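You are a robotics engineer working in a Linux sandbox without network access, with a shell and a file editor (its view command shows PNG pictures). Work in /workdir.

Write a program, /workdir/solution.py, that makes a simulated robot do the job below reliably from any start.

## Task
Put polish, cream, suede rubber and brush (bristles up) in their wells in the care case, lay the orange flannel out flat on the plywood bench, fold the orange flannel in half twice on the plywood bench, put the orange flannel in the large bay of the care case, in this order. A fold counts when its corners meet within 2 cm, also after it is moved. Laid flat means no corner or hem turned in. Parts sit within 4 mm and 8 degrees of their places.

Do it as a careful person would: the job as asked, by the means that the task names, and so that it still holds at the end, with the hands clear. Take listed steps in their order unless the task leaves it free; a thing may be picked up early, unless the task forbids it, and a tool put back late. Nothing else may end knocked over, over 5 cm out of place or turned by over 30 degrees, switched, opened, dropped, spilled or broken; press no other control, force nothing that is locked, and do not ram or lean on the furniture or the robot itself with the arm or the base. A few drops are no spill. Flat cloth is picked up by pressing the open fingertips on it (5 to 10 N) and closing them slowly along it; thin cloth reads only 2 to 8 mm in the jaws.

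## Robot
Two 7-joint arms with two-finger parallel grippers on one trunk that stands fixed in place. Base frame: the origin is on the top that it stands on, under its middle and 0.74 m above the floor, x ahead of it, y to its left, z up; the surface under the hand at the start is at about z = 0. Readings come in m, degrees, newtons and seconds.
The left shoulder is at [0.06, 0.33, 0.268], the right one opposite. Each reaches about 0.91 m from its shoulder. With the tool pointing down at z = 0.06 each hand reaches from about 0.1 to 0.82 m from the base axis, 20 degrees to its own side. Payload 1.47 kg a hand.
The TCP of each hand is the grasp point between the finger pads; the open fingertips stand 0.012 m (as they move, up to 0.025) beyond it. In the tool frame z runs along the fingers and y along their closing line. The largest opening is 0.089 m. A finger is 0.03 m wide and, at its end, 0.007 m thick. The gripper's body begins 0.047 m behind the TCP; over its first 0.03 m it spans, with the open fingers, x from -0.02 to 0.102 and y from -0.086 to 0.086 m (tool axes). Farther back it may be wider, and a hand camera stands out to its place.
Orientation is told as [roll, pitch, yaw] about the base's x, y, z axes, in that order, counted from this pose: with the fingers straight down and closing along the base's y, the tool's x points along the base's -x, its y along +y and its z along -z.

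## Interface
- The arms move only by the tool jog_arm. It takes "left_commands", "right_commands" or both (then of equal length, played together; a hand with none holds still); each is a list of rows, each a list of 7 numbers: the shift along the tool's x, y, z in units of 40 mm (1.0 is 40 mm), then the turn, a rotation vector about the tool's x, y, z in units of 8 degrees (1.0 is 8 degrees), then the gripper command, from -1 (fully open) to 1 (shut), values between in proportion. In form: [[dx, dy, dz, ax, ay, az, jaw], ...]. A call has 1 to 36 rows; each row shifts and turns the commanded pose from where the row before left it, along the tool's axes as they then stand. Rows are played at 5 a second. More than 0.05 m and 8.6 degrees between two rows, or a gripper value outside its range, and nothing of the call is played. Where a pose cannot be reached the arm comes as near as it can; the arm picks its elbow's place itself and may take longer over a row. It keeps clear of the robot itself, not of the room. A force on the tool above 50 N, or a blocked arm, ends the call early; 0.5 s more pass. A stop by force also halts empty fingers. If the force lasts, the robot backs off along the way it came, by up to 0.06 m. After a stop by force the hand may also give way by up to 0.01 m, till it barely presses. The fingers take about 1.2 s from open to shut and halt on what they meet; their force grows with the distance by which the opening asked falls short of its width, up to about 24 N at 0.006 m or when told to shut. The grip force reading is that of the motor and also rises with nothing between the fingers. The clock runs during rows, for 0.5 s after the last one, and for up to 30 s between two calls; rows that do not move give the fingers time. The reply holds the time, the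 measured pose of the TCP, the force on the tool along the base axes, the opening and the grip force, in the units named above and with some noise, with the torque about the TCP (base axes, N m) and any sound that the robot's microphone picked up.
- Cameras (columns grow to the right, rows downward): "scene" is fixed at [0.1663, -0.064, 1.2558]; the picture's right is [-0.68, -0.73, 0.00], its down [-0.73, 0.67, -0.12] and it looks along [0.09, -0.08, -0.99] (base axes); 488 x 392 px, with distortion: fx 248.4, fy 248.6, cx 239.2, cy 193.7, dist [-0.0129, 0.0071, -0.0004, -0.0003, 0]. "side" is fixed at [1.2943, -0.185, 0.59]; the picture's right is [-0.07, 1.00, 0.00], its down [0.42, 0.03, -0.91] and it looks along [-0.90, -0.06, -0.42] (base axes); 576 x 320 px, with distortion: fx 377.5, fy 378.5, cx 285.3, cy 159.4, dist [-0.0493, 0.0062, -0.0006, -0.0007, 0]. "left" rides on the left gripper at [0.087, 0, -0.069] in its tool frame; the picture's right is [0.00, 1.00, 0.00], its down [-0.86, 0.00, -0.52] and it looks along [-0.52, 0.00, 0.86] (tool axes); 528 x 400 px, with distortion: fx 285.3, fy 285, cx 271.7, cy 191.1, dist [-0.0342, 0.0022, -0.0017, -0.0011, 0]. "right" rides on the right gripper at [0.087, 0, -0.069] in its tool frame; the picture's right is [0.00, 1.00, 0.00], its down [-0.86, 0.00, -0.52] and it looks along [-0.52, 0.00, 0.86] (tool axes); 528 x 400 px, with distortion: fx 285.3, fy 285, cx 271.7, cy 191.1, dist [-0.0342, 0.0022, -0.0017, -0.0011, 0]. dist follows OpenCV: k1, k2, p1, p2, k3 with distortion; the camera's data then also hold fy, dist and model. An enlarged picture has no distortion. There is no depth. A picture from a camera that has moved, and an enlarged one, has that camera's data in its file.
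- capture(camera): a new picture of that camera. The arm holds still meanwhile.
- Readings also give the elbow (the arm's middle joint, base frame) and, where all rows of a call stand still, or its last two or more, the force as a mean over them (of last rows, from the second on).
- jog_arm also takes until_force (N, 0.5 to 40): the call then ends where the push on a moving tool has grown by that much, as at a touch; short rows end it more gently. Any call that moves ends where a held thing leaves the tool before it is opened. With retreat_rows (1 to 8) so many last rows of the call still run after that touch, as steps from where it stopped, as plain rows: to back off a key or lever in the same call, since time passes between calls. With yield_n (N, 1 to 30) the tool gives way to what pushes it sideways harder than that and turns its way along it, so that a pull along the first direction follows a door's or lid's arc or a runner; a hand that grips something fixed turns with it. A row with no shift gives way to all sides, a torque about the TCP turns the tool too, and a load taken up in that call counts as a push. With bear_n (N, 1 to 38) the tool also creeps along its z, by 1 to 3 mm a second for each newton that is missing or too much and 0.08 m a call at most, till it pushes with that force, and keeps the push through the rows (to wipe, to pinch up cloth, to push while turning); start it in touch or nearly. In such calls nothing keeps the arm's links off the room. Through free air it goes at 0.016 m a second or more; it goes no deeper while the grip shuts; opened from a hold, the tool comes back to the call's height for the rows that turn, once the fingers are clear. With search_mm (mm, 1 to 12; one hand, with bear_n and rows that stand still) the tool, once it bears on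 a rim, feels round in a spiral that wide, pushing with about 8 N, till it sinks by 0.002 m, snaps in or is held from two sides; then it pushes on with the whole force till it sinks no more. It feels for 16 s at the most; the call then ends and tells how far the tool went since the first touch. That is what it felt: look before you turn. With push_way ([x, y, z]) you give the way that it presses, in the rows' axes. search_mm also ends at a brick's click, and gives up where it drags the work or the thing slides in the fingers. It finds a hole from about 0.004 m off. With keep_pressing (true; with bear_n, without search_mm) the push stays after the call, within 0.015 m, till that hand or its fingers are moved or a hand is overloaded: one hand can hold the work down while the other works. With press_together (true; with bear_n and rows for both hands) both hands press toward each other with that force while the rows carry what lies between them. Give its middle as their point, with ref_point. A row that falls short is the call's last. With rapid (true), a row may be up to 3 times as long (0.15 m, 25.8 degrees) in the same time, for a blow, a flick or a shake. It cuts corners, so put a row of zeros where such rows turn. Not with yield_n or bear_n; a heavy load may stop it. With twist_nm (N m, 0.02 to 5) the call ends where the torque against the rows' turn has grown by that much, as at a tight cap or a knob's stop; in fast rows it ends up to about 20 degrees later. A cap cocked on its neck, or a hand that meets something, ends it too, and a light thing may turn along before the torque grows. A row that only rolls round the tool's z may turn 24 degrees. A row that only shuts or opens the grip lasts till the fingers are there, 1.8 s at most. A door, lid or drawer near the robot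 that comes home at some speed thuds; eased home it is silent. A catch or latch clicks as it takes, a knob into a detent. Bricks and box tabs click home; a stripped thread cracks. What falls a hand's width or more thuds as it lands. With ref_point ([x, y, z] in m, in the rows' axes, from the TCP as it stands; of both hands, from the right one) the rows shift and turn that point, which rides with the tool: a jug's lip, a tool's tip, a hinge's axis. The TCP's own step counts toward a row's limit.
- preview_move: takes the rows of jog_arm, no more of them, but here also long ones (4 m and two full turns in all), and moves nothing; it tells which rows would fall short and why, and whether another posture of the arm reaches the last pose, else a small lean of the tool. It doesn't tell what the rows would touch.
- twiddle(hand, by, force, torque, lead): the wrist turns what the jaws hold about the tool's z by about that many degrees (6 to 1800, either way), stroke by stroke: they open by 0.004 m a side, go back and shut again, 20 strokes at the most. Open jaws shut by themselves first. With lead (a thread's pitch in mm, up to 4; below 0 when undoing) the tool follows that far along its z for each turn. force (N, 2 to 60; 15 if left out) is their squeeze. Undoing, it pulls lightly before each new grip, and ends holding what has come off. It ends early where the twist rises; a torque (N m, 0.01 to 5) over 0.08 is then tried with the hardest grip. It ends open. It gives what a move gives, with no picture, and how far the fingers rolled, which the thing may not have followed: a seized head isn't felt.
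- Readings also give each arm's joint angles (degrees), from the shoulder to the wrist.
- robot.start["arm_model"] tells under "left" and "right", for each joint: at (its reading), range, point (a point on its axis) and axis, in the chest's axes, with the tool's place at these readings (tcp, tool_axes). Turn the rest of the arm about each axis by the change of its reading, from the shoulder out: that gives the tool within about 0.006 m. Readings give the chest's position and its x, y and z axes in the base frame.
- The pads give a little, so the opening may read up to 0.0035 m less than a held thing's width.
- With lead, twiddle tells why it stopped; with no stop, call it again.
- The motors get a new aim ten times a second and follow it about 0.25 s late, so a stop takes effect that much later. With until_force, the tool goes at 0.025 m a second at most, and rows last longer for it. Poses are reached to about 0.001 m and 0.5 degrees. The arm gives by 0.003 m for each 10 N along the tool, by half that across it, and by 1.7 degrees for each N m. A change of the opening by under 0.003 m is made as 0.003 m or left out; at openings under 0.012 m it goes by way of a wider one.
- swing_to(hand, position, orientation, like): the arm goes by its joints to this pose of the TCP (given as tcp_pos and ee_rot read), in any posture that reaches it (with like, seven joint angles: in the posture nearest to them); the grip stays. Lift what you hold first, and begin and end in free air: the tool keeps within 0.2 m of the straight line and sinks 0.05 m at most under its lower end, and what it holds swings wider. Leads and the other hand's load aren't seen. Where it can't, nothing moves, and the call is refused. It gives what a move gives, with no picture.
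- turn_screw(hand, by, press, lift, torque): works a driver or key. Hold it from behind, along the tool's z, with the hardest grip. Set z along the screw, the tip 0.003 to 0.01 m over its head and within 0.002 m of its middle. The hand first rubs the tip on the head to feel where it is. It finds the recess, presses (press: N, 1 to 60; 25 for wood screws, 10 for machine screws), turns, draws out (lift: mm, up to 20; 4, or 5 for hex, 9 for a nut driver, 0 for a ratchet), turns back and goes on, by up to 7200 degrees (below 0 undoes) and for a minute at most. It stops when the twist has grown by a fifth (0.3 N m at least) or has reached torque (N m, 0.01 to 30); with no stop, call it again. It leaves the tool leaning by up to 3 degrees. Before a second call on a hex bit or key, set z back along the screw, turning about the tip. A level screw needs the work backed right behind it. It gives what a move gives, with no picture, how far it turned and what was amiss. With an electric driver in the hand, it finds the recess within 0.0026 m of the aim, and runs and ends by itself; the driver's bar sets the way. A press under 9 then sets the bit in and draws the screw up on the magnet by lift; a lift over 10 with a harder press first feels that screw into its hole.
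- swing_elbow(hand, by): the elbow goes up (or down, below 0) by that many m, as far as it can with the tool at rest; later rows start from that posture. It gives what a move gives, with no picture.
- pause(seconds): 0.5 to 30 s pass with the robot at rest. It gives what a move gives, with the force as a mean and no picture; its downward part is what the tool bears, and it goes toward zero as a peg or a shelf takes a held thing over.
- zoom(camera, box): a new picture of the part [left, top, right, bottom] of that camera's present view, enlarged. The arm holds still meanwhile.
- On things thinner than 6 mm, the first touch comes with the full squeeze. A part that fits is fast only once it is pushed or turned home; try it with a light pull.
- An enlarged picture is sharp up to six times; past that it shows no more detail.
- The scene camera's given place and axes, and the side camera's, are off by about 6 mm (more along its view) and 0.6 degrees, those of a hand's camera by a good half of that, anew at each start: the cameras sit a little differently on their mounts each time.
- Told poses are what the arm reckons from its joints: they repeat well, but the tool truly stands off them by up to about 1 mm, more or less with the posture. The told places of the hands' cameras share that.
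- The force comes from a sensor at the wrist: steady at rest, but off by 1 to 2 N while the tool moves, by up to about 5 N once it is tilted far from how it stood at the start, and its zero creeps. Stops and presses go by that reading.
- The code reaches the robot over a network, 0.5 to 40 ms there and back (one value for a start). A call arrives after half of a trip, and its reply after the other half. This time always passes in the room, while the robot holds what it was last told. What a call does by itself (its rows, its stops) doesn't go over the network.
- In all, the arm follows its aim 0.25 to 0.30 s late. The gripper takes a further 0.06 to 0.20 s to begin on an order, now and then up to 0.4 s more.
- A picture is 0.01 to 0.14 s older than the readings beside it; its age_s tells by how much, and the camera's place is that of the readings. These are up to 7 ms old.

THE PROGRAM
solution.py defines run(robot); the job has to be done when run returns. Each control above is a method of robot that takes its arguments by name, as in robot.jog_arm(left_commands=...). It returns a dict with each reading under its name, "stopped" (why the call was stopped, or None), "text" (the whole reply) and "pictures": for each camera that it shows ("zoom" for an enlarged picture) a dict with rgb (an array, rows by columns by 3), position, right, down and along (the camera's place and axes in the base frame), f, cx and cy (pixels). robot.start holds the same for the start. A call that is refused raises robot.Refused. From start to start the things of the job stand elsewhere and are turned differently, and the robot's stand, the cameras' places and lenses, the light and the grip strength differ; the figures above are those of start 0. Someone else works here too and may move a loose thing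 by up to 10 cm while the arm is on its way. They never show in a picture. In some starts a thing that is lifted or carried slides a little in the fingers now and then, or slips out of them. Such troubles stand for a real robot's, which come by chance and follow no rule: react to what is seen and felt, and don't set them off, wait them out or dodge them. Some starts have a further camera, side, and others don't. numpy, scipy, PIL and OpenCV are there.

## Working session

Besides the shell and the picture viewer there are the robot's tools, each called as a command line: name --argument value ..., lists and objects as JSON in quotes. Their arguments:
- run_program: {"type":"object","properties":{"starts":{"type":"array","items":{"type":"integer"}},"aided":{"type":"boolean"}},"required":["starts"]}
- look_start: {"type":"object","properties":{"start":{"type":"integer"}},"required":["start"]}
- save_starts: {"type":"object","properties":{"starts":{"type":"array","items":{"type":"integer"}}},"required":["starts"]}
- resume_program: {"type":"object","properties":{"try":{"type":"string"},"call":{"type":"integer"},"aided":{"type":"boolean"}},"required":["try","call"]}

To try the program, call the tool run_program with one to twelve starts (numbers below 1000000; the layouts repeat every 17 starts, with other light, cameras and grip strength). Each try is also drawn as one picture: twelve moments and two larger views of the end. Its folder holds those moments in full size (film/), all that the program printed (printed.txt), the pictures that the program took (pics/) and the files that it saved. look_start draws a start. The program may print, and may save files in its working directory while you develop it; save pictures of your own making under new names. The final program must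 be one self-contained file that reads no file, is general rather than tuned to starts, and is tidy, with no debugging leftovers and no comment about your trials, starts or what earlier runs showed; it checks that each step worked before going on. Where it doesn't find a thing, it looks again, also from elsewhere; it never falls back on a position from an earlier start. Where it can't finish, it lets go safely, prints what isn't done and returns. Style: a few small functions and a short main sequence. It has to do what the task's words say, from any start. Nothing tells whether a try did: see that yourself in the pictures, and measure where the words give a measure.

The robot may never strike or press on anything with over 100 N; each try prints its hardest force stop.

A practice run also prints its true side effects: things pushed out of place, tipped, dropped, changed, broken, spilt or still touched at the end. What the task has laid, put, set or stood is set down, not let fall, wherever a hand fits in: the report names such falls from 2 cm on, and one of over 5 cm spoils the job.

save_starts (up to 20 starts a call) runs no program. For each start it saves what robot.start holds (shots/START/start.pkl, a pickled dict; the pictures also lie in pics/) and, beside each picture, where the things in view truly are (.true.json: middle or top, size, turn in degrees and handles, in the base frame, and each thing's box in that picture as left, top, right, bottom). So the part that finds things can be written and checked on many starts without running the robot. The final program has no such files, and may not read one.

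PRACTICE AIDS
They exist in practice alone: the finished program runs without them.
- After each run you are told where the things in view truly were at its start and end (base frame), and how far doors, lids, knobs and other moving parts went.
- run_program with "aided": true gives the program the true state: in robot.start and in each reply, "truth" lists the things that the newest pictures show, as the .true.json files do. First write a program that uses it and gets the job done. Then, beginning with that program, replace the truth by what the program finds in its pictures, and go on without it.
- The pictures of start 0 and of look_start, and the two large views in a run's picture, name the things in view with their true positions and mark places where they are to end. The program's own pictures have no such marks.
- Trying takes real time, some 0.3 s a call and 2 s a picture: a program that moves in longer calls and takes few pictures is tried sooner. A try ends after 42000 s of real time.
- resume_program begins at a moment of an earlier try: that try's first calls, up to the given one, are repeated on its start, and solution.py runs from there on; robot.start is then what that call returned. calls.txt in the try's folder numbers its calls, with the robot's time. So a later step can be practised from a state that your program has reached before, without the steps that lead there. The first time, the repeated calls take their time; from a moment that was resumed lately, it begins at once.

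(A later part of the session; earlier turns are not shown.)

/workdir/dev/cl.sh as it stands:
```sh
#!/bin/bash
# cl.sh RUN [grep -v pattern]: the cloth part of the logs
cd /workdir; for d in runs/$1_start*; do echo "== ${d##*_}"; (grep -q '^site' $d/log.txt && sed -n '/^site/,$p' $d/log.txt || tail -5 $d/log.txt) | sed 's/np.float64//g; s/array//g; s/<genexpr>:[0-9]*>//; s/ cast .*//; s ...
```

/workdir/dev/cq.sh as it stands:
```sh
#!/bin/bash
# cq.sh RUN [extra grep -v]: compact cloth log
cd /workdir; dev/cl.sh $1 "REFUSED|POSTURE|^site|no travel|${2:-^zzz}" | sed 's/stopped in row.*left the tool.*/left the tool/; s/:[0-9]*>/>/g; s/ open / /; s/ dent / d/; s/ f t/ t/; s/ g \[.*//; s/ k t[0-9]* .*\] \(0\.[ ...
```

run_program --starts '[0,1,2,3,4,6,7,9,11,13,14,15]' --aided true

```text
start 0: the program ran to its end; ended at 648 s after 420 calls; force stops 0; side effects: none; picture: runs/052_start0/film.png
truly, at the start (base frame, m): red polish tin middle [0.272, -0.315, 0.025], turned 90.0 degrees; blue cream jar middle [0.285, 0.074, 0.02], turned -176.0 degrees; shoe brush middle [0.247, -0.17, 0.028], turned 169.0 degrees; grey suede rubber middle [0.292, -0.058, 0.024], turned -130.0 degrees; orange flannel middle [0.347, 0.228, 0.019], its own corners [[0.432, 0.246, 0.001], [0.34, 0.307, 0.001], [0.243, 0.209, 0.011], [0.421, 0.149, 0.005]], 28% lying open; plywood bench top [0.202, -0.21, 0.0], turned 90.0 degrees; large bay of the care case top [0.442, -0.233, 0.017], turned 90.0 degrees; wooden care case middle [0.442, -0.16, 0.027], turned 90.0 degrees; care kit board middle [0.387, -0.16, 0.006], turned 90.0 degrees
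truly, at the end (base frame, m): red polish tin middle [0.501, -0.092, 0.03], turned 68.0 degrees; blue cream jar middle [0.501, -0.025, 0.038], turned 149.0 degrees; shoe brush middle [0.433, -0.06, 0.033], turned 90.0 degrees; grey suede rubber middle [0.371, -0.06, 0.029], turned -90.0 degrees; orange flannel middle [0.445, -0.225, 0.021], its own corners [[0.516, -0.159, 0.019], [0.513, -0.157, 0.019], [0.516, -0.16, 0.025], [0.517, -0.157, 0.023]], 26% lying open; plywood bench top [0.202, -0.21, 0.0], turned 90.0 degrees; large bay of the care case top [0.442, -0.232, 0.017], turned 90.0 degrees; near waist margin middle [0.22, 0.726, 0.186], turned to 75.9 degrees (shut 0.0, open 80.0); far heel margin middle [0.158, 0.673, 0.186], turned to 74.5 degrees (shut 0.0, open 80.0); near ball margin middle [0.226, 0.779, 0.187], turned to 77.9 degrees (shut 0.0, open 80.0)
truly, parts that move: near waist margin turns from 0 (shut) to 80 (open) degrees: 75.9 at the start, 75.9 to 75.9 on the way, 75.9 at the end; far heel margin turns from 0 (shut) to 80 (open) degrees: 74.5 at the start, 74.5 to 74.5 on the way, 74.5 at the end; near ball margin turns from 0 (shut) to 80 (open) degrees: 77.9 at the start, 77.9 to 77.9 on the way, 77.9 at the end; far waist margin turns from 0 (shut) to 80 (open) degrees: 74.1 at the start, 74.1 to 74.1 on the way, 74.1 at the end; far ball margin turns from 0 (shut) to 80 (open) degrees: 76.6 at the start, 76.6 to 76.6 on the way, 76.6 at the end

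start 1: the program ran to its end; ended at 700 s after 455 calls; force stops 0; side effects: none; picture: runs/052_start1/film.png
truly, at the start (base frame, m): red polish tin middle [0.222, -0.365, 0.025], turned 90.0 degrees; blue cream jar middle [0.134, -0.107, 0.021], turned 119.0 degrees; shoe brush middle [0.153, -0.213, 0.026], turned 161.0 degrees; grey suede rubber middle [0.153, 0.005, 0.012], turned 36.0 degrees; orange flannel middle [0.257, 0.154, 0.018], its own corners [[0.348, 0.184, 0.013], [0.241, 0.222, 0.001], [0.165, 0.089, 0.001], [0.339, 0.09, 0.002]], 26% lying open; plywood bench top [0.152, -0.26, 0.0], turned 90.0 degrees; large bay of the care case top [0.392, -0.282, 0.017], turned 90.0 degrees; wooden care case middle [0.392, -0.21, 0.027], turned 90.0 degrees; care kit board middle [0.337, -0.21, 0.006], turned 90.0 degrees
truly, at the end (base frame, m): red polish tin middle [0.452, -0.143, 0.03], turned 119.0 degrees; blue cream jar middle [0.452, -0.075, 0.038], turned 107.0 degrees; shoe brush middle [0.385, -0.11, 0.033], turned -90.0 degrees; grey suede rubber middle [0.321, -0.11, 0.029], turned 90.0 degrees; orange flannel middle [0.393, -0.274, 0.021], its own corners [[0.465, -0.214, 0.025], [0.462, -0.205, 0.018], [0.465, -0.207, 0.019], [0.465, -0.208, 0.024]], 27% lying open; plywood bench top [0.152, -0.26, 0.0], turned 90.0 degrees; large bay of the care case top [0.392, -0.282, 0.017], turned 90.0 degrees; near heel margin middle [0.166, 0.623, 0.186], turned to 77.1 degrees (shut 0.0, open 80.0); near waist margin middle [0.17, 0.676, 0.186], turned to 75.9 degrees (shut 0.0, open 80.0); far heel margin middle [0.108, 0.623, 0.186], turned to 74.5 degrees (shut 0.0, open 80.0); near ball margin middle [0.176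, 0.729, 0.187], turned to 77.9 degrees (shut 0.0, open 80.0); far waist margin middle [0.104, 0.676, 0.186], turned to 74.1 degrees (shut 0.0, open 80.0); far ball margin middle [0.1, 0.729, 0.186], turned to 76.6 degrees (shut 0.0, open 80.0)
truly, parts that move: near heel margin turns from 0 (shut) to 80 (open) degrees: 77.1 at the start, 77.1 to 77.1 on the way, 77.1 at the end; near waist margin turns from 0 (shut) to 80 (open) degrees: 75.9 at the start, 75.9 to 75.9 on the way, 75.9 at the end; far heel margin turns from 0 (shut) to 80 (open) degrees: 74.5 at the start, 74.5 to 74.5 on the way, 74.5 at the end; near ball margin turns from 0 (shut) to 80 (open) degrees: 77.9 at the start, 77.9 to 77.9 on the way, 77.9 at the end; far waist margin turns from 0 (shut) to 80 (open) degrees: 74.1 at the start, 74.1 to 74.1 on the way, 74.1 at the end; far ball margin turns from 0 (shut) to 80 (open) degrees: 76.6 at the start, 76.6 to 76.6 on the way, 76.6 at the end

start 2: the program ran to its end; ended at 1632 s after 938 calls; force stops 0; side effects: none; picture: runs/052_start2/film.png
truly, at the start (base frame, m): red polish tin middle [0.222, -0.315, 0.025], turned 90.0 degrees; blue cream jar middle [0.214, 0.078, 0.021], turned -174.0 degrees; shoe brush middle [0.222, -0.195, 0.028], turned 90.0 degrees; grey suede rubber middle [0.129, -0.071, 0.012], turned 142.0 degrees; orange flannel middle [0.283, 0.155, 0.016], its own corners [[0.351, 0.185, 0.001], [0.253, 0.227, 0.002], [0.185, 0.129, 0.01], [0.363, 0.089, 0.006]], 30% lying open; plywood bench top [0.152, -0.21, 0.0], turned 90.0 degrees; large bay of the care case top [0.392, -0.233, 0.017], turned 90.0 degrees; wooden care case middle [0.392, -0.16, 0.027], turned 90.0 degrees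; care kit board middle [0.337, -0.16, 0.006], turned 90.0 degrees
truly, at the end (base frame, m): red polish tin middle [0.451, -0.094, 0.03], turned 104.0 degrees; blue cream jar middle [0.452, -0.027, 0.038], turned 177.0 degrees; shoe brush middle [0.383, -0.06, 0.033], turned 89.0 degrees; grey suede rubber middle [0.322, -0.059, 0.029], turned 89.0 degrees; orange flannel middle [0.425, 0.21, 0.001], its own corners [[0.321, 0.032, 0.008], [0.584, 0.118, -0.018], [0.531, 0.39, 0.001], [0.254, 0.309, 0.012]], 96% lying open; plywood bench top [0.152, -0.21, 0.0], turned 90.0 degrees; large bay of the care case top [0.389, -0.233, 0.017], turned 89.0 degrees
Not finished: practice limit

start 3: the program ran to its end; ended at 1805 s after 1084 calls; force stops 0; side effects: none; picture: runs/052_start3/film.png
truly, at the start (base frame, m): red polish tin middle [0.222, -0.315, 0.025], turned 90.0 degrees; blue cream jar middle [0.247, 0.051, 0.021], turned 90.0 degrees; shoe brush middle [0.222, -0.195, 0.028], turned 90.0 degrees; grey suede rubber middle [0.209, -0.022, 0.024], turned -93.0 degrees; orange flannel middle [0.318, 0.18, 0.018], its own corners [[0.406, 0.188, 0.001], [0.308, 0.244, 0.002], [0.21, 0.181, 0.002], [0.386, 0.085, 0.002]], 28% lying open; plywood bench top [0.152, -0.21, 0.0], turned 90.0 degrees; large bay of the care case top [0.392, -0.232, 0.017], turned 90.0 degrees; wooden care case middle [0.392, -0.16, 0.027], turned 90.0 degrees; care kit board middle [0.337, -0.16, 0.006], turned 90.0 degrees
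truly, at the end (base frame, m): red polish tin middle [0.455, -0.091, 0.03], turned 104.0 degrees; blue cream jar middle [0.456, -0.027, 0.038], turned 88.0 degrees; shoe brush middle [0.388, -0.058, 0.033], turned 88.0 degrees; grey suede rubber middle [0.326, -0.056, 0.029], turned -92.0 degrees; orange flannel middle [0.376, 0.275, 0.016], its own corners [[0.302, 0.178, 0.001], [0.368, 0.187, 0.001], [0.358, 0.281, 0.001], [0.406, 0.274, 0.011]], 28% lying open; plywood bench top [0.152, -0.21, 0.0], turned 90.0 degrees; large bay of the care case top [0.388, -0.231, 0.017], turned 88.0 degrees; near heel margin middle [0.166, 0.673, 0.186], turned to 77.1 degrees (shut 0.0, open 80.0); near waist margin middle [0.17, 0.726, 0.186], turned to 75.9 degrees (shut 0.0, open 80.0); far heel margin middle [0.108, 0.673, 0.186], turned to 74.5 degrees (shut 0.0, open 80.0); near ball margin middle [0.176, 0.779, 0.187], turned to 77.9 degrees (shut 0.0, open 80.0); far waist margin middle [0.104, 0.726, 0.186], turned to 74.1 degrees (shut 0.0, open 80.0); far ball margin middle [0.1, 0.779, 0.186], turned to 76.6 degrees (shut 0.0, open 80.0)
truly, parts that move: near heel margin turns from 0 (shut) to 80 (open) degrees: 77.1 at the start, 77.1 to 77.1 on the way, 77.1 at the end; near waist margin turns from 0 (shut) to 80 (open) degrees: 75.9 at the start, 75.9 to 75.9 on the way, 75.9 at the end; far heel margin turns from 0 (shut) to 80 (open) degrees: 74.5 at the start, 74.5 to 74.5 on the way, 74.5 at the end; near ball margin turns from 0 (shut) to 80 (open) degrees: 77.9 at the start, 77.9 to 77.9 on the way, 77.9 at the end; far waist margin turns from 0 (shut) to 80 (open) degrees: 74.1 at the start, 74.1 to 74.1 on the way, 74.1 at the end; far ball margin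 turns from 0 (shut) to 80 (open) degrees: 76.6 at the start, 76.6 to 76.6 on the way, 76.6 at the end
Not finished: practice limit

start 4: the program ran to its end; ended at 807 s after 483 calls; force stops 0; side effects: none; picture: runs/052_start4/film.png
truly, at the start (base frame, m): red polish tin middle [0.222, -0.315, 0.025], turned 90.0 degrees; blue cream jar middle [0.148, 0.053, 0.021], turned -117.0 degrees; shoe brush middle [0.222, -0.195, 0.028], turned 90.0 degrees; grey suede rubber middle [0.155, -0.044, 0.021], turned 163.0 degrees; orange flannel middle [0.32, 0.152, 0.016], its own corners [[0.392, 0.196, 0.001], [0.285, 0.228, 0.002], [0.223, 0.127, 0.023], [0.443, 0.113, 0.003]], 33% lying open; plywood bench top [0.152, -0.21, 0.0], turned 90.0 degrees; large bay of the care case top [0.392, -0.232, 0.017], turned 90.0 degrees; wooden care case middle [0.392, -0.16, 0.027], turned 90.0 degrees; care kit board middle [0.337, -0.16, 0.006], turned 90.0 degrees
truly, at the end (base frame, m): red polish tin middle [0.453, -0.091, 0.03], turned 103.0 degrees; blue cream jar middle [0.453, -0.027, 0.038], turned -110.0 degrees; shoe brush middle [0.384, -0.06, 0.033], turned 90.0 degrees; grey suede rubber middle [0.322, -0.06, 0.029], turned -90.0 degrees; orange flannel middle [0.396, -0.225, 0.021], its own corners [[0.464, -0.156, 0.02], [0.462, -0.157, 0.018], [0.466, -0.158, 0.034], [0.46, -0.154, 0.02]], 27% lying open; plywood bench top [0.152, -0.21, 0.0], turned 90.0 degrees; large bay of the care case top [0.392, -0.232, 0.017], turned 90.0 degrees; near heel margin middle [0.166, 0.673, 0.186], turned to 77.1 degrees (shut 0.0, open 80.0); near waist margin middle [0.17, 0.726, 0.186], turned to 75.9 degrees (shut 0.0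, open 80.0); far heel margin middle [0.108, 0.673, 0.186], turned to 74.5 degrees (shut 0.0, open 80.0); near ball margin middle [0.176, 0.779, 0.187], turned to 77.9 degrees (shut 0.0, open 80.0); far waist margin middle [0.104, 0.726, 0.186], turned to 74.1 degrees (shut 0.0, open 80.0); far ball margin middle [0.1, 0.779, 0.186], turned to 76.6 degrees (shut 0.0, open 80.0)
truly, parts that move: near heel margin turns from 0 (shut) to 80 (open) degrees: 77.1 at the start, 77.1 to 77.1 on the way, 77.1 at the end; near waist margin turns from 0 (shut) to 80 (open) degrees: 75.9 at the start, 75.9 to 75.9 on the way, 75.9 at the end; far heel margin turns from 0 (shut) to 80 (open) degrees: 74.5 at the start, 74.5 to 74.5 on the way, 74.5 at the end; near ball margin turns from 0 (shut) to 80 (open) degrees: 77.9 at the start, 77.9 to 77.9 on the way, 77.9 at the end; far waist margin turns from 0 (shut) to 80 (open) degrees: 74.1 at the start, 74.1 to 74.1 on the way, 74.1 at the end; far ball margin turns from 0 (shut) to 80 (open) degrees: 76.6 at the start, 76.6 to 76.6 on the way, 76.6 at the end

start 6: the program ran to its end; ended at 1770 s after 991 calls; force stops 0; side effects: none; picture: runs/052_start6/film.png
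truly, at the start (base frame, m): red polish tin middle [0.222, -0.315, 0.025], turned 90.0 degrees; blue cream jar middle [0.138, 0.018, 0.021], turned 156.0 degrees; shoe brush middle [0.222, -0.195, 0.028], turned 90.0 degrees; grey suede rubber middle [0.138, -0.055, 0.016], turned -90.0 degrees; orange flannel middle [0.274, 0.186, 0.016], its own corners [[0.365, 0.192, 0.001], [0.273, 0.252, 0.002], [0.18, 0.205, 0.01], [0.352, 0.089, 0.003]], 30% lying open; plywood bench top [0.152, -0.21, 0.0], turned 90.0 degrees; large bay of the care case top [0.392, -0.232, 0.017], turned 90.0 degrees; wooden care case middle [0.392, -0.16, 0.027], turned 90.0 degrees; care kit board middle [0.337, -0.16, 0.006], turned 90.0 degrees
truly, at the end (base frame, m): red polish tin middle [0.452, -0.093, 0.03], turned 104.0 degrees; blue cream jar middle [0.452, -0.028, 0.038], turned 162.0 degrees; shoe brush middle [0.384, -0.061, 0.033], turned 90.0 degrees; grey suede rubber middle [0.322, -0.06, 0.029], turned -90.0 degrees; orange flannel middle [0.464, 0.191, -0.005], its own corners [[0.33, 0.035, 0.001], [0.568, 0.064, -0.064], [0.556, 0.344, -0.057], [0.377, 0.308, 0.001]], 80% lying open; plywood bench top [0.152, -0.21, 0.0], turned 90.0 degrees; large bay of the care case top [0.392, -0.233, 0.017], turned 90.0 degrees
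Not finished: practice limit

start 7: the program ran to its end; ended at 788 s after 499 calls; force stops 0; side effects: none; picture: runs/052_start7/film.png
truly, at the start (base frame, m): red polish tin middle [0.272, -0.365, 0.025], turned 90.0 degrees; blue cream jar middle [0.171, -0.126, 0.02], turned -86.0 degrees; shoe brush middle [0.272, -0.245, 0.028], turned 90.0 degrees; grey suede rubber middle [0.237, 0.026, 0.012], turned 2.0 degrees; orange flannel middle [0.413, 0.148, 0.016], its own corners [[0.505, 0.155, 0.012], [0.412, 0.21, 0.001], [0.284, 0.132, 0.005], [0.447, 0.062, 0.001]], 31% lying open; plywood bench top [0.202, -0.26, 0.0], turned 90.0 degrees; large bay of the care case top [0.442, -0.282, 0.017], turned 90.0 degrees; wooden care case middle [0.442, -0.21, 0.027], turned 90.0 degrees; care kit board middle [0.387, -0.21, 0.006], turned 90.0 degrees
truly, at the end (base frame, m): red polish tin middle [0.503, -0.143, 0.03], turned 86.0 degrees; blue cream jar middle [0.503, -0.077, 0.038], turned -87.0 degrees; shoe brush middle [0.434, -0.11, 0.033], turned 90.0 degrees; grey suede rubber middle [0.372, -0.11, 0.029], turned 90.0 degrees; orange flannel middle [0.442, -0.278, 0.023], its own corners [[0.508, -0.209, 0.018], [0.516, -0.212, 0.023], [0.516, -0.205, 0.018], [0.513, -0.221, 0.019]], 26% lying open; plywood bench top [0.202, -0.26, 0.0], turned 90.0 degrees; large bay of the care case top [0.443, -0.283, 0.017], turned 90.0 degrees
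truly, parts that move: near waist margin turns from 0 (shut) to 80 (open) degrees: 75.9 at the start, 75.9 to 75.9 on the way, 75.9 at the end

start 9: the program ran to its end; ended at 1297 s after 714 calls; force stops 0; side effects: none; picture: runs/052_start9/film.png
truly, at the start (base frame, m): red polish tin middle [0.222, -0.315, 0.025], turned 90.0 degrees; blue cream jar middle [0.204, 0.063, 0.021], turned -48.0 degrees; shoe brush middle [0.222, -0.195, 0.028], turned 90.0 degrees; grey suede rubber middle [0.292, 0.062, 0.012], turned -39.0 degrees; orange flannel middle [0.336, 0.217, 0.018], its own corners [[0.413, 0.255, 0.001], [0.307, 0.289, 0.002], [0.235, 0.183, 0.003], [0.436, 0.149, 0.004]], 30% lying open; plywood bench top [0.152, -0.21, 0.0], turned 90.0 degrees; large bay of the care case top [0.392, -0.232, 0.017], turned 90.0 degrees; wooden care case middle [0.392, -0.16, 0.027], turned 90.0 degrees; care kit board middle [0.337, -0.16, 0.006], turned 90.0 degrees
truly, at the end (base frame, m): red polish tin middle [0.452, -0.093, 0.03], turned 117.0 degrees; blue cream jar middle [0.451, -0.027, 0.038], turned -45.0 degrees; shoe brush middle [0.384, -0.061, 0.033], turned 90.0 degrees; grey suede rubber middle [0.323, -0.061, 0.029], turned -90.0 degrees; orange flannel middle [0.464, 0.198, -0.005], its own corners [[0.378, 0.346, 0.001], [0.334, 0.09, 0.008], [0.552, 0.051, -0.058], [0.562, 0.343, -0.057]], 73% lying open; plywood bench top [0.152, -0.21, 0.0], turned 90.0 degrees; large bay of the care case top [0.392, -0.233, 0.017], turned 90.0 degrees
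Not finished: practice limit

start 11: the program ran to its end; ended at 1342 s after 721 calls; force stops 0; side effects: none; picture: runs/052_start11/film.png
truly, at the start (base frame, m): red polish tin middle [0.222, -0.315, 0.025], turned 90.0 degrees; blue cream jar middle [0.13, -0.108, 0.021], turned -84.0 degrees; shoe brush middle [0.222, -0.195, 0.028], turned 90.0 degrees; grey suede rubber middle [0.125, -0.019, 0.012], turned 5.0 degrees; orange flannel middle [0.381, 0.199, 0.017], its own corners [[0.472, 0.214, 0.001], [0.364, 0.272, 0.002], [0.271, 0.184, 0.001], [0.473, 0.125, 0.003]], 32% lying open; plywood bench top [0.152, -0.21, 0.0], turned 90.0 degrees; large bay of the care case top [0.392, -0.232, 0.017], turned 90.0 degrees; wooden care case middle [0.392, -0.16, 0.027], turned 90.0 degrees; care kit board middle [0.337, -0.16, 0.006], turned 90.0 degrees
truly, at the end (base frame, m): red polish tin middle [0.455, -0.096, 0.03], turned 112.0 degrees; blue cream jar middle [0.456, -0.029, 0.038], turned -85.0 degrees; shoe brush middle [0.385, -0.062, 0.033], turned 89.0 degrees; grey suede rubber middle [0.324, -0.059, 0.029], turned 89.0 degrees; orange flannel middle [0.372, 0.2, 0.002], its own corners [[0.291, 0.351, 0.002], [0.299, 0.057, 0.001], [0.511, 0.05, 0.002], [0.515, 0.346, 0.001]], 86% lying open; plywood bench top [0.152, -0.21, 0.0], turned 90.0 degrees; large bay of the care case top [0.391, -0.234, 0.017], turned 89.0 degrees
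truly, parts that move: near heel margin turns from 0 (shut) to 80 (open) degrees: 77.1 at the start, 77.1 to 77.1 on the way, 77.1 at the end; far heel margin turns from 0 (shut) to 80 (open) degrees: 74.5 at the start, 74.5 to 74.5 on the way, 74.5 at the end; far waist margin turns from 0 (shut) to 80 (open) degrees: 74.1 at the start, 74.1 to 74.1 on the way, 74.1 at the end; far ball margin turns from 0 (shut) to 80 (open) degrees: 76.6 at the start, 76.6 to 76.6 on the way, 76.6 at the end
Not finished: practice limit

start 13: the program ran to its end; ended at 615 s after 407 calls; force stops 0; side effects: none; picture: runs/052_start13/film.png
truly, at the start (base frame, m): red polish tin middle [0.222, -0.315, 0.025], turned 90.0 degrees; blue cream jar middle [0.169, 0.05, 0.021], turned 166.0 degrees; shoe brush middle [0.152, -0.149, 0.026], turned 6.0 degrees; grey suede rubber middle [0.183, -0.081, 0.024], turned -15.0 degrees; orange flannel middle [0.259, 0.144, 0.019], its own corners [[0.339, 0.167, 0.001], [0.255, 0.222, 0.002], [0.184, 0.15, 0.048], [0.342, 0.073, 0.005]], 24% lying open; plywood bench top [0.152, -0.21, 0.0], turned 90.0 degrees; large bay of the care case top [0.392, -0.232, 0.017], turned 90.0 degrees; wooden care case middle [0.392, -0.16, 0.027], turned 90.0 degrees; care kit board middle [0.337, -0.16, 0.006], turned 90.0 degrees
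truly, at the end (base frame, m): red polish tin middle [0.453, -0.091, 0.03], turned 112.0 degrees; blue cream jar middle [0.452, -0.027, 0.038], turned 169.0 degrees; shoe brush middle [0.384, -0.06, 0.033], turned 90.0 degrees; grey suede rubber middle [0.321, -0.061, 0.029], turned -90.0 degrees; orange flannel middle [0.396, -0.229, 0.022], its own corners [[0.465, -0.158, 0.02], [0.461, -0.163, 0.018], [0.467, -0.161, 0.019], [0.395, -0.191, 0.02]], 25% lying open; plywood bench top [0.152, -0.21, 0.0], turned 90.0 degrees; large bay of the care case top [0.392, -0.232, 0.017], turned 90.0 degrees; near heel margin middle [0.166, 0.673, 0.186], turned to 77.1 degrees (shut 0.0, open 80.0); near waist margin middle [0.17, 0.726, 0.186], turned to 75.9 degrees (shut 0.0, open 80.0); far heel margin middle [0.108, 0.673, 0.186], turned to 74.5 degrees (shut 0.0, open 80.0); near ball margin middle [0.176, 0.779, 0.187], turned to 77.9 degrees (shut 0.0, open 80.0); far waist margin middle [0.104, 0.726, 0.186], turned to 74.1 degrees (shut 0.0, open 80.0); far ball margin middle [0.1, 0.779, 0.186], turned to 76.6 degrees (shut 0.0, open 80.0)
truly, parts that move: near heel margin turns from 0 (shut) to 80 (open) degrees: 77.1 at the start, 77.1 to 77.1 on the way, 77.1 at the end; near waist margin turns from 0 (shut) to 80 (open) degrees: 75.9 at the start, 75.9 to 75.9 on the way, 75.9 at the end; far heel margin turns from 0 (shut) to 80 (open) degrees: 74.5 at the start, 74.5 to 74.5 on the way, 74.5 at the end; near ball margin turns from 0 (shut) to 80 (open) degrees: 77.9 at the start, 77.9 to 77.9 on the way, 77.9 at the end; far waist margin turns from 0 (shut) to 80 (open) degrees: 74.1 at the start, 74.1 to 74.1 on the way, 74.1 at the end; far ball margin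 turns from 0 (shut) to 80 (open) degrees: 76.6 at the start, 76.6 to 76.6 on the way, 76.6 at the end

start 14: the program ran to its end; ended at 1669 s after 956 calls; force stops 0; side effects: none; picture: runs/052_start14/film.png
truly, at the start (base frame, m): red polish tin middle [0.222, -0.315, 0.025], turned 90.0 degrees; blue cream jar middle [0.195, -0.019, 0.033], turned 33.0 degrees; shoe brush middle [0.218, -0.147, 0.028], turned -133.0 degrees; grey suede rubber middle [0.24, 0.075, 0.012], turned 168.0 degrees; orange flannel middle [0.263, 0.203, 0.019], its own corners [[0.348, 0.229, 0.006], [0.242, 0.277, 0.002], [0.155, 0.143, 0.001], [0.361, 0.15, 0.003]], 30% lying open; plywood bench top [0.152, -0.21, 0.0], turned 90.0 degrees; large bay of the care case top [0.392, -0.232, 0.017], turned 90.0 degrees; wooden care case middle [0.392, -0.16, 0.027], turned 90.0 degrees; care kit board middle [0.337, -0.16, 0.006], turned 90.0 degrees
truly, at the end (base frame, m): red polish tin middle [0.453, -0.092, 0.03], turned 110.0 degrees; blue cream jar middle [0.453, -0.027, 0.038], turned 27.0 degrees; shoe brush middle [0.385, -0.061, 0.033], turned -90.0 degrees; grey suede rubber middle [0.322, -0.061, 0.029], turned 89.0 degrees; orange flannel middle [0.361, 0.325, 0.016], its own corners [[0.297, 0.29, 0.003], [0.44, 0.312, 0.001], [0.406, 0.269, 0.001], [0.306, 0.277, 0.011]], 30% lying open; plywood bench top [0.152, -0.21, 0.0], turned 90.0 degrees; large bay of the care case top [0.392, -0.233, 0.017], turned 90.0 degrees
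Not finished: practice limit

start 15: the program ran to its end; ended at 1543 s after 848 calls; force stops 0; side effects: none; picture: runs/052_start15/film.png
truly, at the start (base frame, m): red polish tin middle [0.222, -0.315, 0.025], turned 90.0 degrees; blue cream jar middle [0.176, 0.072, 0.021], turned 153.0 degrees; shoe brush middle [0.222, -0.195, 0.028], turned 90.0 degrees; grey suede rubber middle [0.158, -0.056, 0.021], turned -136.0 degrees; orange flannel middle [0.287, 0.219, 0.02], its own corners [[0.368, 0.234, 0.005], [0.283, 0.296, 0.002], [0.268, 0.214, 0.044], [0.347, 0.147, 0.004]], 22% lying open; plywood bench top [0.152, -0.21, 0.0], turned 90.0 degrees; large bay of the care case top [0.392, -0.232, 0.017], turned 90.0 degrees; wooden care case middle [0.392, -0.16, 0.027], turned 90.0 degrees; care kit board middle [0.337, -0.16, 0.006], turned 90.0 degrees
truly, at the end (base frame, m): red polish tin middle [0.454, -0.092, 0.03], turned 111.0 degrees; blue cream jar middle [0.453, -0.024, 0.038], turned 153.0 degrees; shoe brush middle [0.385, -0.059, 0.033], turned 91.0 degrees; grey suede rubber middle [0.323, -0.06, 0.029], turned -90.0 degrees; orange flannel middle [0.379, 0.24, 0.012], its own corners [[0.364, 0.165, 0.001], [0.403, 0.376, 0.028], [0.375, 0.231, 0.001], [0.41, 0.075, 0.016]], 37% lying open; plywood bench top [0.152, -0.21, 0.0], turned 90.0 degrees; large bay of the care case top [0.393, -0.231, 0.017], turned 90.0 degrees
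Not finished: practice limit
```

```bash
cd /workdir; dev/cq.sh 052 | sed 's/ top-low/ /; s/ r\([0-9]*\) s[0-9]*/ r\1/; s/ t[0-9]* \[/ [/; s/pinch /P /g; s/NOPINCH/no/g; s/ \[\]//g; s/ k spin / @/g'
```

```text
== start0 
#0 [207,176] d64 r27 0.28 P l=1.4 [2.4] #1k spin 0 [261] no r=2.4 #2k spin 90 [187,224] P r=1.7 [2.4] sp 186>228 
#3 [298,238] d11 r13 0.79 P l=1.1 r=1.7 [2.4,2.4] EDGE 
#4 [298,233] d11 r11 0.82 
#5 [299,298] d10 r6 [0] 1.00 fold_once P l=1.5 r=1.5 [2.4,2.4] 
#6 [297,152] d8 r4 [1] 0.50  [[-3,-5,1],[3,-3,0]] fold_again 
#7 [297,151] d10 r5 [1] 0.51  [[-5,-1,5],[0,-3,0]] faces 0.0027 [ 0.2 -0.1 0.4] 
#8 [152,152] d6 r7 [2] 0.27 G 7 [[4,1,3],[1,0,2],[-2,-2,7],[-3,1,6]] put_in_bay 
#9 [152,151] d7 r8 [2] 0.27 G 6 [[-3,-1,2],[0,1,0],[1,1,5],[2,-1,3]] faces 0.0048 [ 0.4 -0.3 1.8] 
#10 [148,145] d4 r3 [2] 0.26 G 7 [[0,-1,19],[-1,3,19],[-1,-2,25],[2,0,23]] END t648 0.26 G 7 [[0,-1,19],[-1,3,19],[-1,-2,25],[2,0,23]] 
== start1 
#0 [226,157] d61 r24 0.26 no plan {'left': 10,'right': 3} P l=0.9 [2.9] #1k spin 0 [242,255] no r=2.1 P r=1.8 [2.3] sp 254>278 
#2 [294,259] d131 r19 0.65 P l=1.0 r=1.4 [2.3,2.9] EDGE 
#3 [298,224] d9 r6 0.78 
#4 [299,298] d7 r7 [0] 0.98 fold_once P l=1.1 r=1.4 [2.3,2.3] 
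#5 [302,152] d8 r3 [1] 0.52  [[-1,3,1],[-4,4,0]] fold_again 
#6 [298,151] d9 r11 [1] 0.51  [[1,3,0],[0,6,0]] faces 0.0029 [-2. -2.3 4.1] 
#7 [154,149] d6 r10 [2] 0.26 G 7 [[0,-2,7],[-1,-1,1],[3,1,2],[-3,1,6]] put_in_bay 
#8 [152,150] d5 r8 [2] 0.27 G 7 [[0,2,7],[0,0,1],[-3,-1,2],[3,-1,6]] faces 0.0049 [-2.4 -2.2 4.8] 
#9 [149,145] d7 r2 [2] 0.27 G 12 [[-3,-4,25],[1,4,18],[2,1,19],[1,0,24]] END t700 0.27 G 12 [[-3,-4,25],[1,4,18],[2,1,19],[1,0,24]] 
== start11 
#0 [207,180] d56 r29 0.32 P l=1.5 [2.3] #1k spin 0 #2k spin 90 [228] P r=1.3 [3.2] sp 227>269 
#3 [313,215] d130 r28 0.49 P l=1.2 r=1.3 [2.3,2.9] 
#4 [305,253] d13 r19 0.83 P l=1.1 r=1.3 [2.3,2.3] EDGE 
#5 [301,195] d8 r7 0.68 
#6 [308,257] d12 r10 0.84 P l=1.4 r=1.2 [2.3,2.3] EDGE 
#7 [300,209] d5 r7 0.74 
#8 [307,257] d9 r7 0.86 P l=1.5 r=1.0 [2.3,2.3] EDGE 
#9 [301,210] d5 r6 0.73 
#10 [307,257] d8 r7 0.84 P l=1.2 r=1.2 [2.9,2.3] EDGE 
#11 [300,210] d5 r6 0.73 
#12 [307,257] d9 r7 0.85 P l=1.3 r=0.9 [2.3,2.3] EDGE 
#13 [301,210] d5 r6 0.73 
#14 [307,257] d8 r7 0.85 P l=1.3 r=1.2 [2.3,2.3] EDGE 
#15 [301,209] d5 r8 0.73 
#16 [307,257] d8 r7 0.85 P l=1.3 r=1.0 [2.3,2.3] EDGE 
#17 [301,210] d6 r7 0.73 
#18 [307,257] d8 r7 0.85 P l=1.2 r=0.9 [2.3,2.3] EDGE 
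#19 [301,209] d5 r7 0.73 
#20 [307,257] d8 r7 0.85 P l=1.3 r=0.9 [2.3,2.3] EDGE 
#21 [300,209] d5 r9 0.73 
#22 [306,258] d9 r7 0.85 P l=1.3 r=1.3 [2.9,2.3] EDGE 
#23 [300,210] d5 r6 0.73 
#24 [306,257] d8 r7 0.86 P l=1.2 r=1.1 [2.3,2.9] EDGE 
#25 [301,210] d5 r6 0.73 
#26 [306,258] d8 r7 0.86 END t1342 0.86 
== start13 
#0 [199,167] d87 r26 0.24 P l=0.8 [2.9] #1k spin 0 [190,250,293] P r=1.2 [2.4] 
#2 [299,262] d25 r22 0.82 P l2=1.5 r=1.3 [2.4,2.4] sp 251>251 SHORT t 392.8 left SHORT t 392.8 right EDGE 
#3 [297,231] d16 r10 0.79 
#4 [298,295] d10 r8 [0] 1.00 fold_once P l=0.9 r=1.4 [2.4,2.4] 
#5 [300,150] d4 r4 [1] 0.53  [[-2,-3,1],[-5,-4,2]] fold_again 
#6 [295,150] d6 r10 [1] 0.51  [[-3,-1,2],[-6,1,2]] faces 0.0029 [-1.2 -0.5 3.5] 
#7 [153,150] d11 r8 [2] 0.27 put_in_bay 
#8 [154,149] d11 r8 [2] 0.26 faces 0.0044 [-0.7 -0.9 4.8] 
#9 [152,147] d10 r4 [2] 0.25 END t615 0.25 
== start14 
#0 [199,197] d84 r29 0.30 no l1=2.8 P l=1.6 [2.4] #1k spin 0 [244] no r=1.2 #2k spin 0 [195,253] no r=4.3 P r=1.2 [2.0] sp 252>306 
#3 [279,232] d146 r27 0.45 no l=1.7 r=2.5 no l=2.7 r=1.5 no l=3.1 no l=3.3 P l=1.6 [2.4] #4k spin 0 #5k spin 90 [255,202,252] no r=2.8 P r=1.8 [2.4] sp 201>237 
#6 [295,240] d32 r22 0.76 no l1=1.8 r=1.3 P l=1.6 [2.0] #7k spin 0 [193,255] no r=6.9 no r=-0.1 #8k spin 90 [204,240] no r=3.2 no r=5.7 #9k spin 0 [199] no r=3.7 #10k spin -90 [234,203,216] no r=2.9 P r=1.7 [2.4] sp 202>232 
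#11 [288,279] d28 r25 0.83 P l=1.9 r=1.8 [2.4,3.2] sp 219>219 EDGE 
#12 [301,237] d32 r15 0.77 
#13 [300,294] d23 r18 0.93 P l1=1.2 r=1.4 [2.4,2.8] sp 243>243 EDGE 
#14 [298,222] d17 r11 0.75 
#15 [300,298] d16 r13 [0] 0.99 fold_once P l=1.5 r=1.4 [2.4,2.4] 
#16 [304,150] d14 r7 [1] 0.52  [[17,-9,8],[-6,11,4]] fold_again 
#17 [300,152] d15 r14 0.51  [[7,-14,12],[4,12,4]] faces 0.0028 [-2. 0. 6.] 
#18 [157,154] d13 r11 [2] 0.27 G 23 [[-4,3,1],[4,10,2],[-4,0,16],[4,-13,6]] put_in_bay 
#19 [157,151] d41 r21 0.25 G 69 [[-18,15,-63],[8,6,-55],[18,6,-43],[-7,-27,-9]] MISHAP t1181 put_in_bay>slide_to_edge:1384 [0.0888,0.04] 
#20 [157,151] d39 r22 0.25 G 69 [[-18,15,-63],[8,6,-55],[18,6,-43],[-7,-27,-9]] no l=5.9 no l=4.4 no l=12.4 no l=4.1 P l=3.6 [2.4] #21k spin 0 [178] no r=3.0 #22k spin 0 [185] no r1=3.4 #23k spin -90 [220] P r=1.5 [2.4] 
#24 [248,243] d107 r26 0.49 no l=2.1 r=2.7 no l=2.1 no l=2.8 no l=3.1 no l=2.8 P l=2.2 [2.4] #25k spin 0 #26k spin 90 #27k spin 0 #28k spin -90 #29k spin 0 #30k spin 45 #31k spin -45 
#32 [187,181] d40 r26 0.30 END t1670 0.30 
== start15 
#0 [191,161] d74 r23 0.22 no l=3.8 no l=7.1 no l=3.0 no l2=6.7 no l=3.5 P l1=3.0 [2.3] #1k spin 0 [258,248] P r=1.3 [2.3] sp 257>305 
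#2 [292,215] d147 r17 0.39 no l=1.3 r=2.6 P l=1.3 [2.3] #3k spin 0 [258] no r=2.7 #4k spin 0 [263] no r=2.3 #5k spin -90 [271] no r=2.7 #6k spin 180 [207,189] no r=2.2 no plan {'left': 1,'right': 10} #7k spin 0 [269] no r=1.9 #8k spin 45 [253,249] no r=2.3 no r=2.5 #9k spin -45 [273,259] P r=1.6 [2.0] sp 272>320 
#10 [343,207] d122 r21 0.53 P l=1.6 r=1.9 [2.0,2.0] 
#11 [338,191] d107 r23 0.45 P l=2.0 [2.9] #12k spin 0 [242,269] no r=2.6 no r=1.5 #13k spin 90 [218] P r=1.8 [2.9] sp 217>271 
#14 [342,166] d83 r26 0.44 no l=2.4 P l=1.6 [2.9] #15k spin 0 #16k spin 90 #17k spin 0 [187] no r=2.8 #18k spin -90 [187,184] P r=1.5 [2.3] sp 186>240 
#19 [335,164] d111 r24 0.33 no l=3.0 P l=1.8 [2.3] #20k spin 0 [222,214] no r=3.9 no r=3.6 #21k spin 90 [193] no r=6.9 #22k spin 0 [216,219] no r=4.7 no r=2.9 #23k spin -90 [194] no r2=2.9 #24k spin 0 #25k spin 45 [201,245] no r=4.5 no r=2.5 #26k spin -45 [207,239] no r=3.4 no r=2.8 
#27 [334,151] d84 r23 0.37 END t1543 0.37 
== start2 
#0 [204,178] d80 r23 0.30 no l=4.8 no l=2.3 no l1=4.9 P l=6.6 [2.3] #1k spin 0 [190,175] P r=1.6 [2.3] sp 189>225 
#2 [305,161] d79 r29 0.38 no l=2.2 r=2.1 no l=2.2 P l=1.6 [2.8] #3k spin 0 [220] no r=2.3 #4k spin 90 [192,212] no r=2.5 no r1=2.2 #5k spin 0 #6k spin -90 [273] P r=1.3 [2.3] sp 272>296 
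#7 [381,178] d109 r22 0.49 P l=1.6 r=1.8 [3.2,2.8] 
#8 [352,141] d101 r24 0.33 no l=40.9 no l=4.7 no l=2.5 P l=1.8 [2.1] #9k spin 0 [243,272] no r=2.6 P r=1.9 [3.7] sp 271>295 
#10 [373,155] d99 r22 0.40 no l=12.7 P l=1.6 [2.3] #11k spin 0 [247,201,226] no r=4.8 no r=3.2 no r=3.1 #12k spin 0 [196,279,234] no r=2.1 no r=14.0 no r=3.1 #13k spin -90 [252] no r=2.4 #14k spin 180 [240,240] no plan {'left': 1,'right': 10} no plan {'left': 1,'right': 8} #15k spin 0 [273] no r=2.8 #16k spin 45 [171,278] no plan {'left': 1,'right': 8} no r=2.2 #17k spin -45 [258,230] no r=2.8 no r=3.3 
#18 [310,115] d56 r22 0.29 P l=1.9 [2.8] #19k spin 0 #20k spin 90 [244,204,228] no r=4.7 no r=3.6 no r=4.8 #21k spin 0 #22k spin -90 [178,282] no r=3.0 P r=1.4 [2.1] sp 281>323 
#23 [401,190] d124 r20 0.49 P l=1.1 r=1.5 [2.3,2.8] 
#24 [298,236] d61 r22 0.68 P l1=1.6 r=1.8 [2.3,2.3] EDGE 
#25 [301,223] d36 r15 0.70 
#26 [298,297] d35 r28 0.96 END t1632 0.96 
== start3 
#0 [209,173] d63 r29 0.28 P l=1.6 [1.9] #1k spin 0 [253,201,239] no r=2.7 no r=2.9 no r=2.6 #2k spin 90 [246,216] no r=2.9 no r=3.6 #3k spin 0 [216,223] no r=3.1 no r=3.9 #4k spin -90 [255,183,205] no r=2.7 no r=3.4 no r=3.0 #5k spin 0 [251,222] no r=2.8 no r=3.1 #6k spin 45 [203,211] no r=5.3 no r=3.6 #7k spin -45 [237,231] no r=3.1 no r=2.8 
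#8 [314,133] d66 r25 0.32 no l=2.0 P l=1.2 [4.0] #9k spin 0 [225] no r=3.0 #10k spin 90 [228] no r=3.3 #11k spin 0 [256] no r=2.6 #12k spin -90 [251,252] no r=3.7 no r=2.3 #13k spin 0 [224] no r=2.2 #14k spin 45 [211] no r=2.0 #15k spin -45 [192,226] no r=4.0 no r=3.0 
#16 [309,135] d66 r21 0.33 no l=2.5 no l=5.6 no l=2.3 no l=2.5 P l=3.3 [1.9] #17k spin 0 [224] no r=2.1 #18k spin 90 [192] no r=2.4 #19k spin 0 [241,242,186] no r=2.4 no r=2.7 no r=4.1 #20k spin -90 [235,233] no r=2.3 no r=2.7 #21k spin 0 [244,243] no r=2.7 no r=2.5 #22k spin 45 [214,220] no r=2.5 no r=2.2 #23k spin -45 [231] no r=2.5 
#24 [284,165] d53 r24 0.37 no l=2.6 r=3.1 no l=2.2 no l=2.7 no l=2.3 no l=1.1 no l=2.5 P l=2.6 [1.9] #25k spin 0 [206] no r=3.5 #26k spin 90 [183] no r=3.6 #27k spin 0 [222,194] no r=2.5 no plan {'left': 1,'right': 5} #28k spin 180 #29k spin 0 [212,189] no r=2.5 no plan {'left': 1,'right': 4} #30k spin 45 [199,195] no plan {'left': 1,'right': 4} no r=3.3 #31k spin -45 [206] no r=3.0 
#32 [229,140] d48 r23 0.28 END t1805 0.28 
== start4 
#0 [193,187] d56 r24 0.33 P l=1.0 [2.0] #1k spin 0 [268] P r=1.5 [2.0] sp 267>291 
#2 [288,270] d169 r21 0.53 no l=1.1 r=3.2 P l=2.0 r=1.1 [2.9,2.9] sp 220>238 
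#3 [302,243] d28 r21 0.80 P l=1.2 r=1.1 [2.9,2.9] EDGE 
#4 [297,240] d18 r12 0.80 
#5 [298,298] d18 r16 0.97 P l=1.0 r=1.1 [2.9,2.9] EDGE 
#6 [296,240] d13 r15 0.82 
#7 [298,297] d15 r14 [0] 0.99 fold_once P l=1.3 r=1.2 [2.9,2.3] 
#8 [302,153] d8 r14 [1] 0.52  [[8,-11,19],[-3,-2,1]] fold_again 
#9 [299,152] d12 r16 [1] 0.50  [[0,-11,26],[-4,1,1]] faces 0.0029 [0.5 0. 2.2] 
#10 [154,153] d8 r8 [2] 0.26 G 22 [[2,6,3],[3,4,1],[-2,1,21],[-2,-11,2]] put_in_bay 
#11 [154,152] d9 r8 [2] 0.27 G 16 [[-2,-5,1],[-3,-2,-1],[2,-1,14],[3,8,1]] 
#12 [153,152] d9 r8 [2] 0.27 G 17 [[-2,-5,0],[-4,-2,-1],[2,-1,14],[4,8,0]] faces 0.0048 [-0.6 -0.4 3.9] 
#13 [149,149] d6 r2 [2] 0.27 G 17 [[1,-1,20],[-1,0,18],[1,-3,34],[-1,4,20]] END t807 0.27 G 17 [[1,-1,20],[-1,0,18],[1,-3,34],[-1,4,20]] 
== start6 
#0 [198,178] d43 r26 0.30 P l=1.5 [2.4] #1k spin 0 [187,246] no r=3.0 P r=2.0 [7.3] sp 245>287 
#2 [376,166] d106 r21 0.42 no l=3.6 r=1.4 no l=2.7 no l=1.9 no l=2.7 P l=1.5 [2.9] #3k spin 0 [216,256] no r=2.2 no r=2.5 #4k spin 90 [193,194,175] no r=3.1 no r=3.6 no r=2.6 #5k spin 0 [217,204,242] no r=3.5 no r=2.6 no r=2.6 #6k spin -90 [237] P r=1.8 [2.0] sp 236>272 
#7 [271,254] d161 r26 0.45 no l=1.3 r=2.0 no l=1.8 P l=1.8 [2.0] #8k spin 0 [250] no r=1.2 #9k spin 90 [173] no r=4.9 #10k spin 0 #11k spin -90 [248] no r=1.1 #12k spin 0 [208,250] P r=1.7 [2.0] sp 207>237 
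#13 [274,185] d42 r27 0.44 no l=3.8 r=2.6 no l=4.2 no l=1.6 no l=3.9 no l=1.5 no l=2.7 no l=1.4 MISHAP t1126 flatten>first_grip:1302 [0.0343,0.0341] 
#14 [270,193] d47 r24 0.47 no l=1.9 r=1.3 no l=5.9 P l=1.5 [2.4] #15k spin 0 [185,280] P r=1.9 [2.9] sp 184>190 
#16 [282,238] d24 r20 0.71 no l=2.1 r=2.3 no l=1.4 r=1.0 no l=4.2 P l1=1.7 [2.4] #17k spin 0 [257,248] P r=1.7 [2.9] sp 256>274 
#18 [384,198] d118 r23 0.52 SHORT t 1445.4 right P l=1.4 r=1.5 [2.4,2.9] sp 237>249 
#19 [299,271] d26 r21 0.86 P l=1.5 r=1.2 [2.4,2.0] sp 242>248 EDGE 
#20 [314,216] d25 r14 0.73 
#21 [301,287] d40 r19 0.87 SHORT t 1578.8 right P l=1.6 r=1.3 [2.4,2.0] EDGE 
#22 [307,231] d31 r15 0.76 
#23 [302,292] d47 r21 0.90 SHORT t 1659.5 right P l=1.6 r=1.3 [2.4,2.4] EDGE 
#24 [303,237] d36 r17 0.79 
#25 [301,295] d54 r17 0.91 SHORT t 1745.1 right P l=1.8 r=1.4 [2.4,2.4] EDGE 
#26 [301,237] d36 r16 0.80 END t1770 0.80 
== start7 
#0 [240,178] d91 r28 0.31 no l=2.1 P l=1.3 [2.9] #1k spin 0 [197,235] P r=1.7 [2.9] sp 196>232 
#2 [297,255] d19 r20 0.83 P l=1.2 r=1.1 [2.9,2.9] EDGE 
#3 [297,224] d35 r6 0.74 
#4 [300,298] d40 r9 0.96 P l=1.1 r=1.1 [2.9,2.3] EDGE 
#5 [298,238] d6 r8 0.83 
#6 [301,299] d7 r4 [0] 1.00 fold_once P l=1.1 r=1.2 [2.9,2.3] 
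#7 [304,152] d8 r4 [1] 0.52  [[1,4,6],[-3,9,6]] fold_again 
#8 [302,151] d8 r6 [1] 0.51  [[4,3,6],[3,9,6]] faces 0.0029 [-1.2 -1.3 3.5] 
#9 [155,152] d7 r10 [2] 0.27 G 15 [[1,-2,1],[-3,1,8],[-6,1,1],[8,0,4]] put_in_bay 
#10 [153,151] d7 r8 [2] 0.27 G 15 [[-1,2,1],[3,-1,8],[6,-2,0],[-8,1,3]] faces 0.0049 [-1.3 -1.2 2.8] 
#11 [153,146] d9 r4 [2] 0.26 G 16 [[-2,6,18],[2,-2,23],[7,3,18],[-7,-6,19]] END t788 0.26 G 16 [[-2,6,18],[2,-2,23],[7,3,18],[-7,-6,19]] 
== start9 
#0 [196,190] d73 r25 0.30 P l=1.0 [2.4] #1k spin 0 [275] no r=2.0 #2k spin 90 [229] no r=4.0 #3k spin 0 [274] P r=1.4 [2.4] sp 273>291 
#4 [303,239] d136 r24 0.49 P l=1.1 r=1.9 [2.4,2.4] sp 213>237 
#5 [299,239] d15 r20 0.78 P l=1.1 r=1.2 [2.4,2.4] EDGE 
#6 [296,204] d25 r11 0.67 
#7 [302,257] d21 r15 0.82 P l=0.8 r=1.4 [2.4,2.4] EDGE 
#8 [297,210] d28 r11 0.70 
#9 [305,256] d25 r20 0.83 P l=1.0 r=1.3 [2.4,2.4] EDGE 
#10 [299,220] d28 r12 0.73 
#11 [304,256] d25 r20 0.83 P l=0.9 r=1.5 [2.4,2.4] EDGE 
#12 [298,218] d28 r13 0.73 
#13 [306,255] d25 r21 0.83 P l=0.8 r=1.5 [2.4,2.4] EDGE 
#14 [298,222] d28 r12 0.73 
#15 [304,254] d24 r22 0.83 P l=0.9 r=1.5 [2.4,2.4] EDGE 
#16 [298,221] d28 r12 0.73 
#17 [305,255] d24 r21 0.84 P l=1.0 r=1.4 [2.7,2.4] EDGE 
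#18 [299,221] d28 r12 0.73 
#19 [304,254] d25 r21 0.83 P l=0.7 r=1.4 [2.4,2.4] EDGE 
#20 [299,222] d28 r12 0.73 
#21 [305,254] d25 r21 0.82 P l=0.7 r=1.5 [2.4,2.4] EDGE 
#22 [299,220] d28 r12 0.73 
#23 [305,255] d24 r20 0.82 P l=1.0 r=1.6 [2.4,2.4] EDGE 
#24 [299,221] d28 r11 0.73 
#25 [305,254] d24 r22 0.82 P l=1.0 r=1.4 [2.4,2.4] EDGE 
#26 [299,221] d28 r12 0.73 END t1297 0.73 
```

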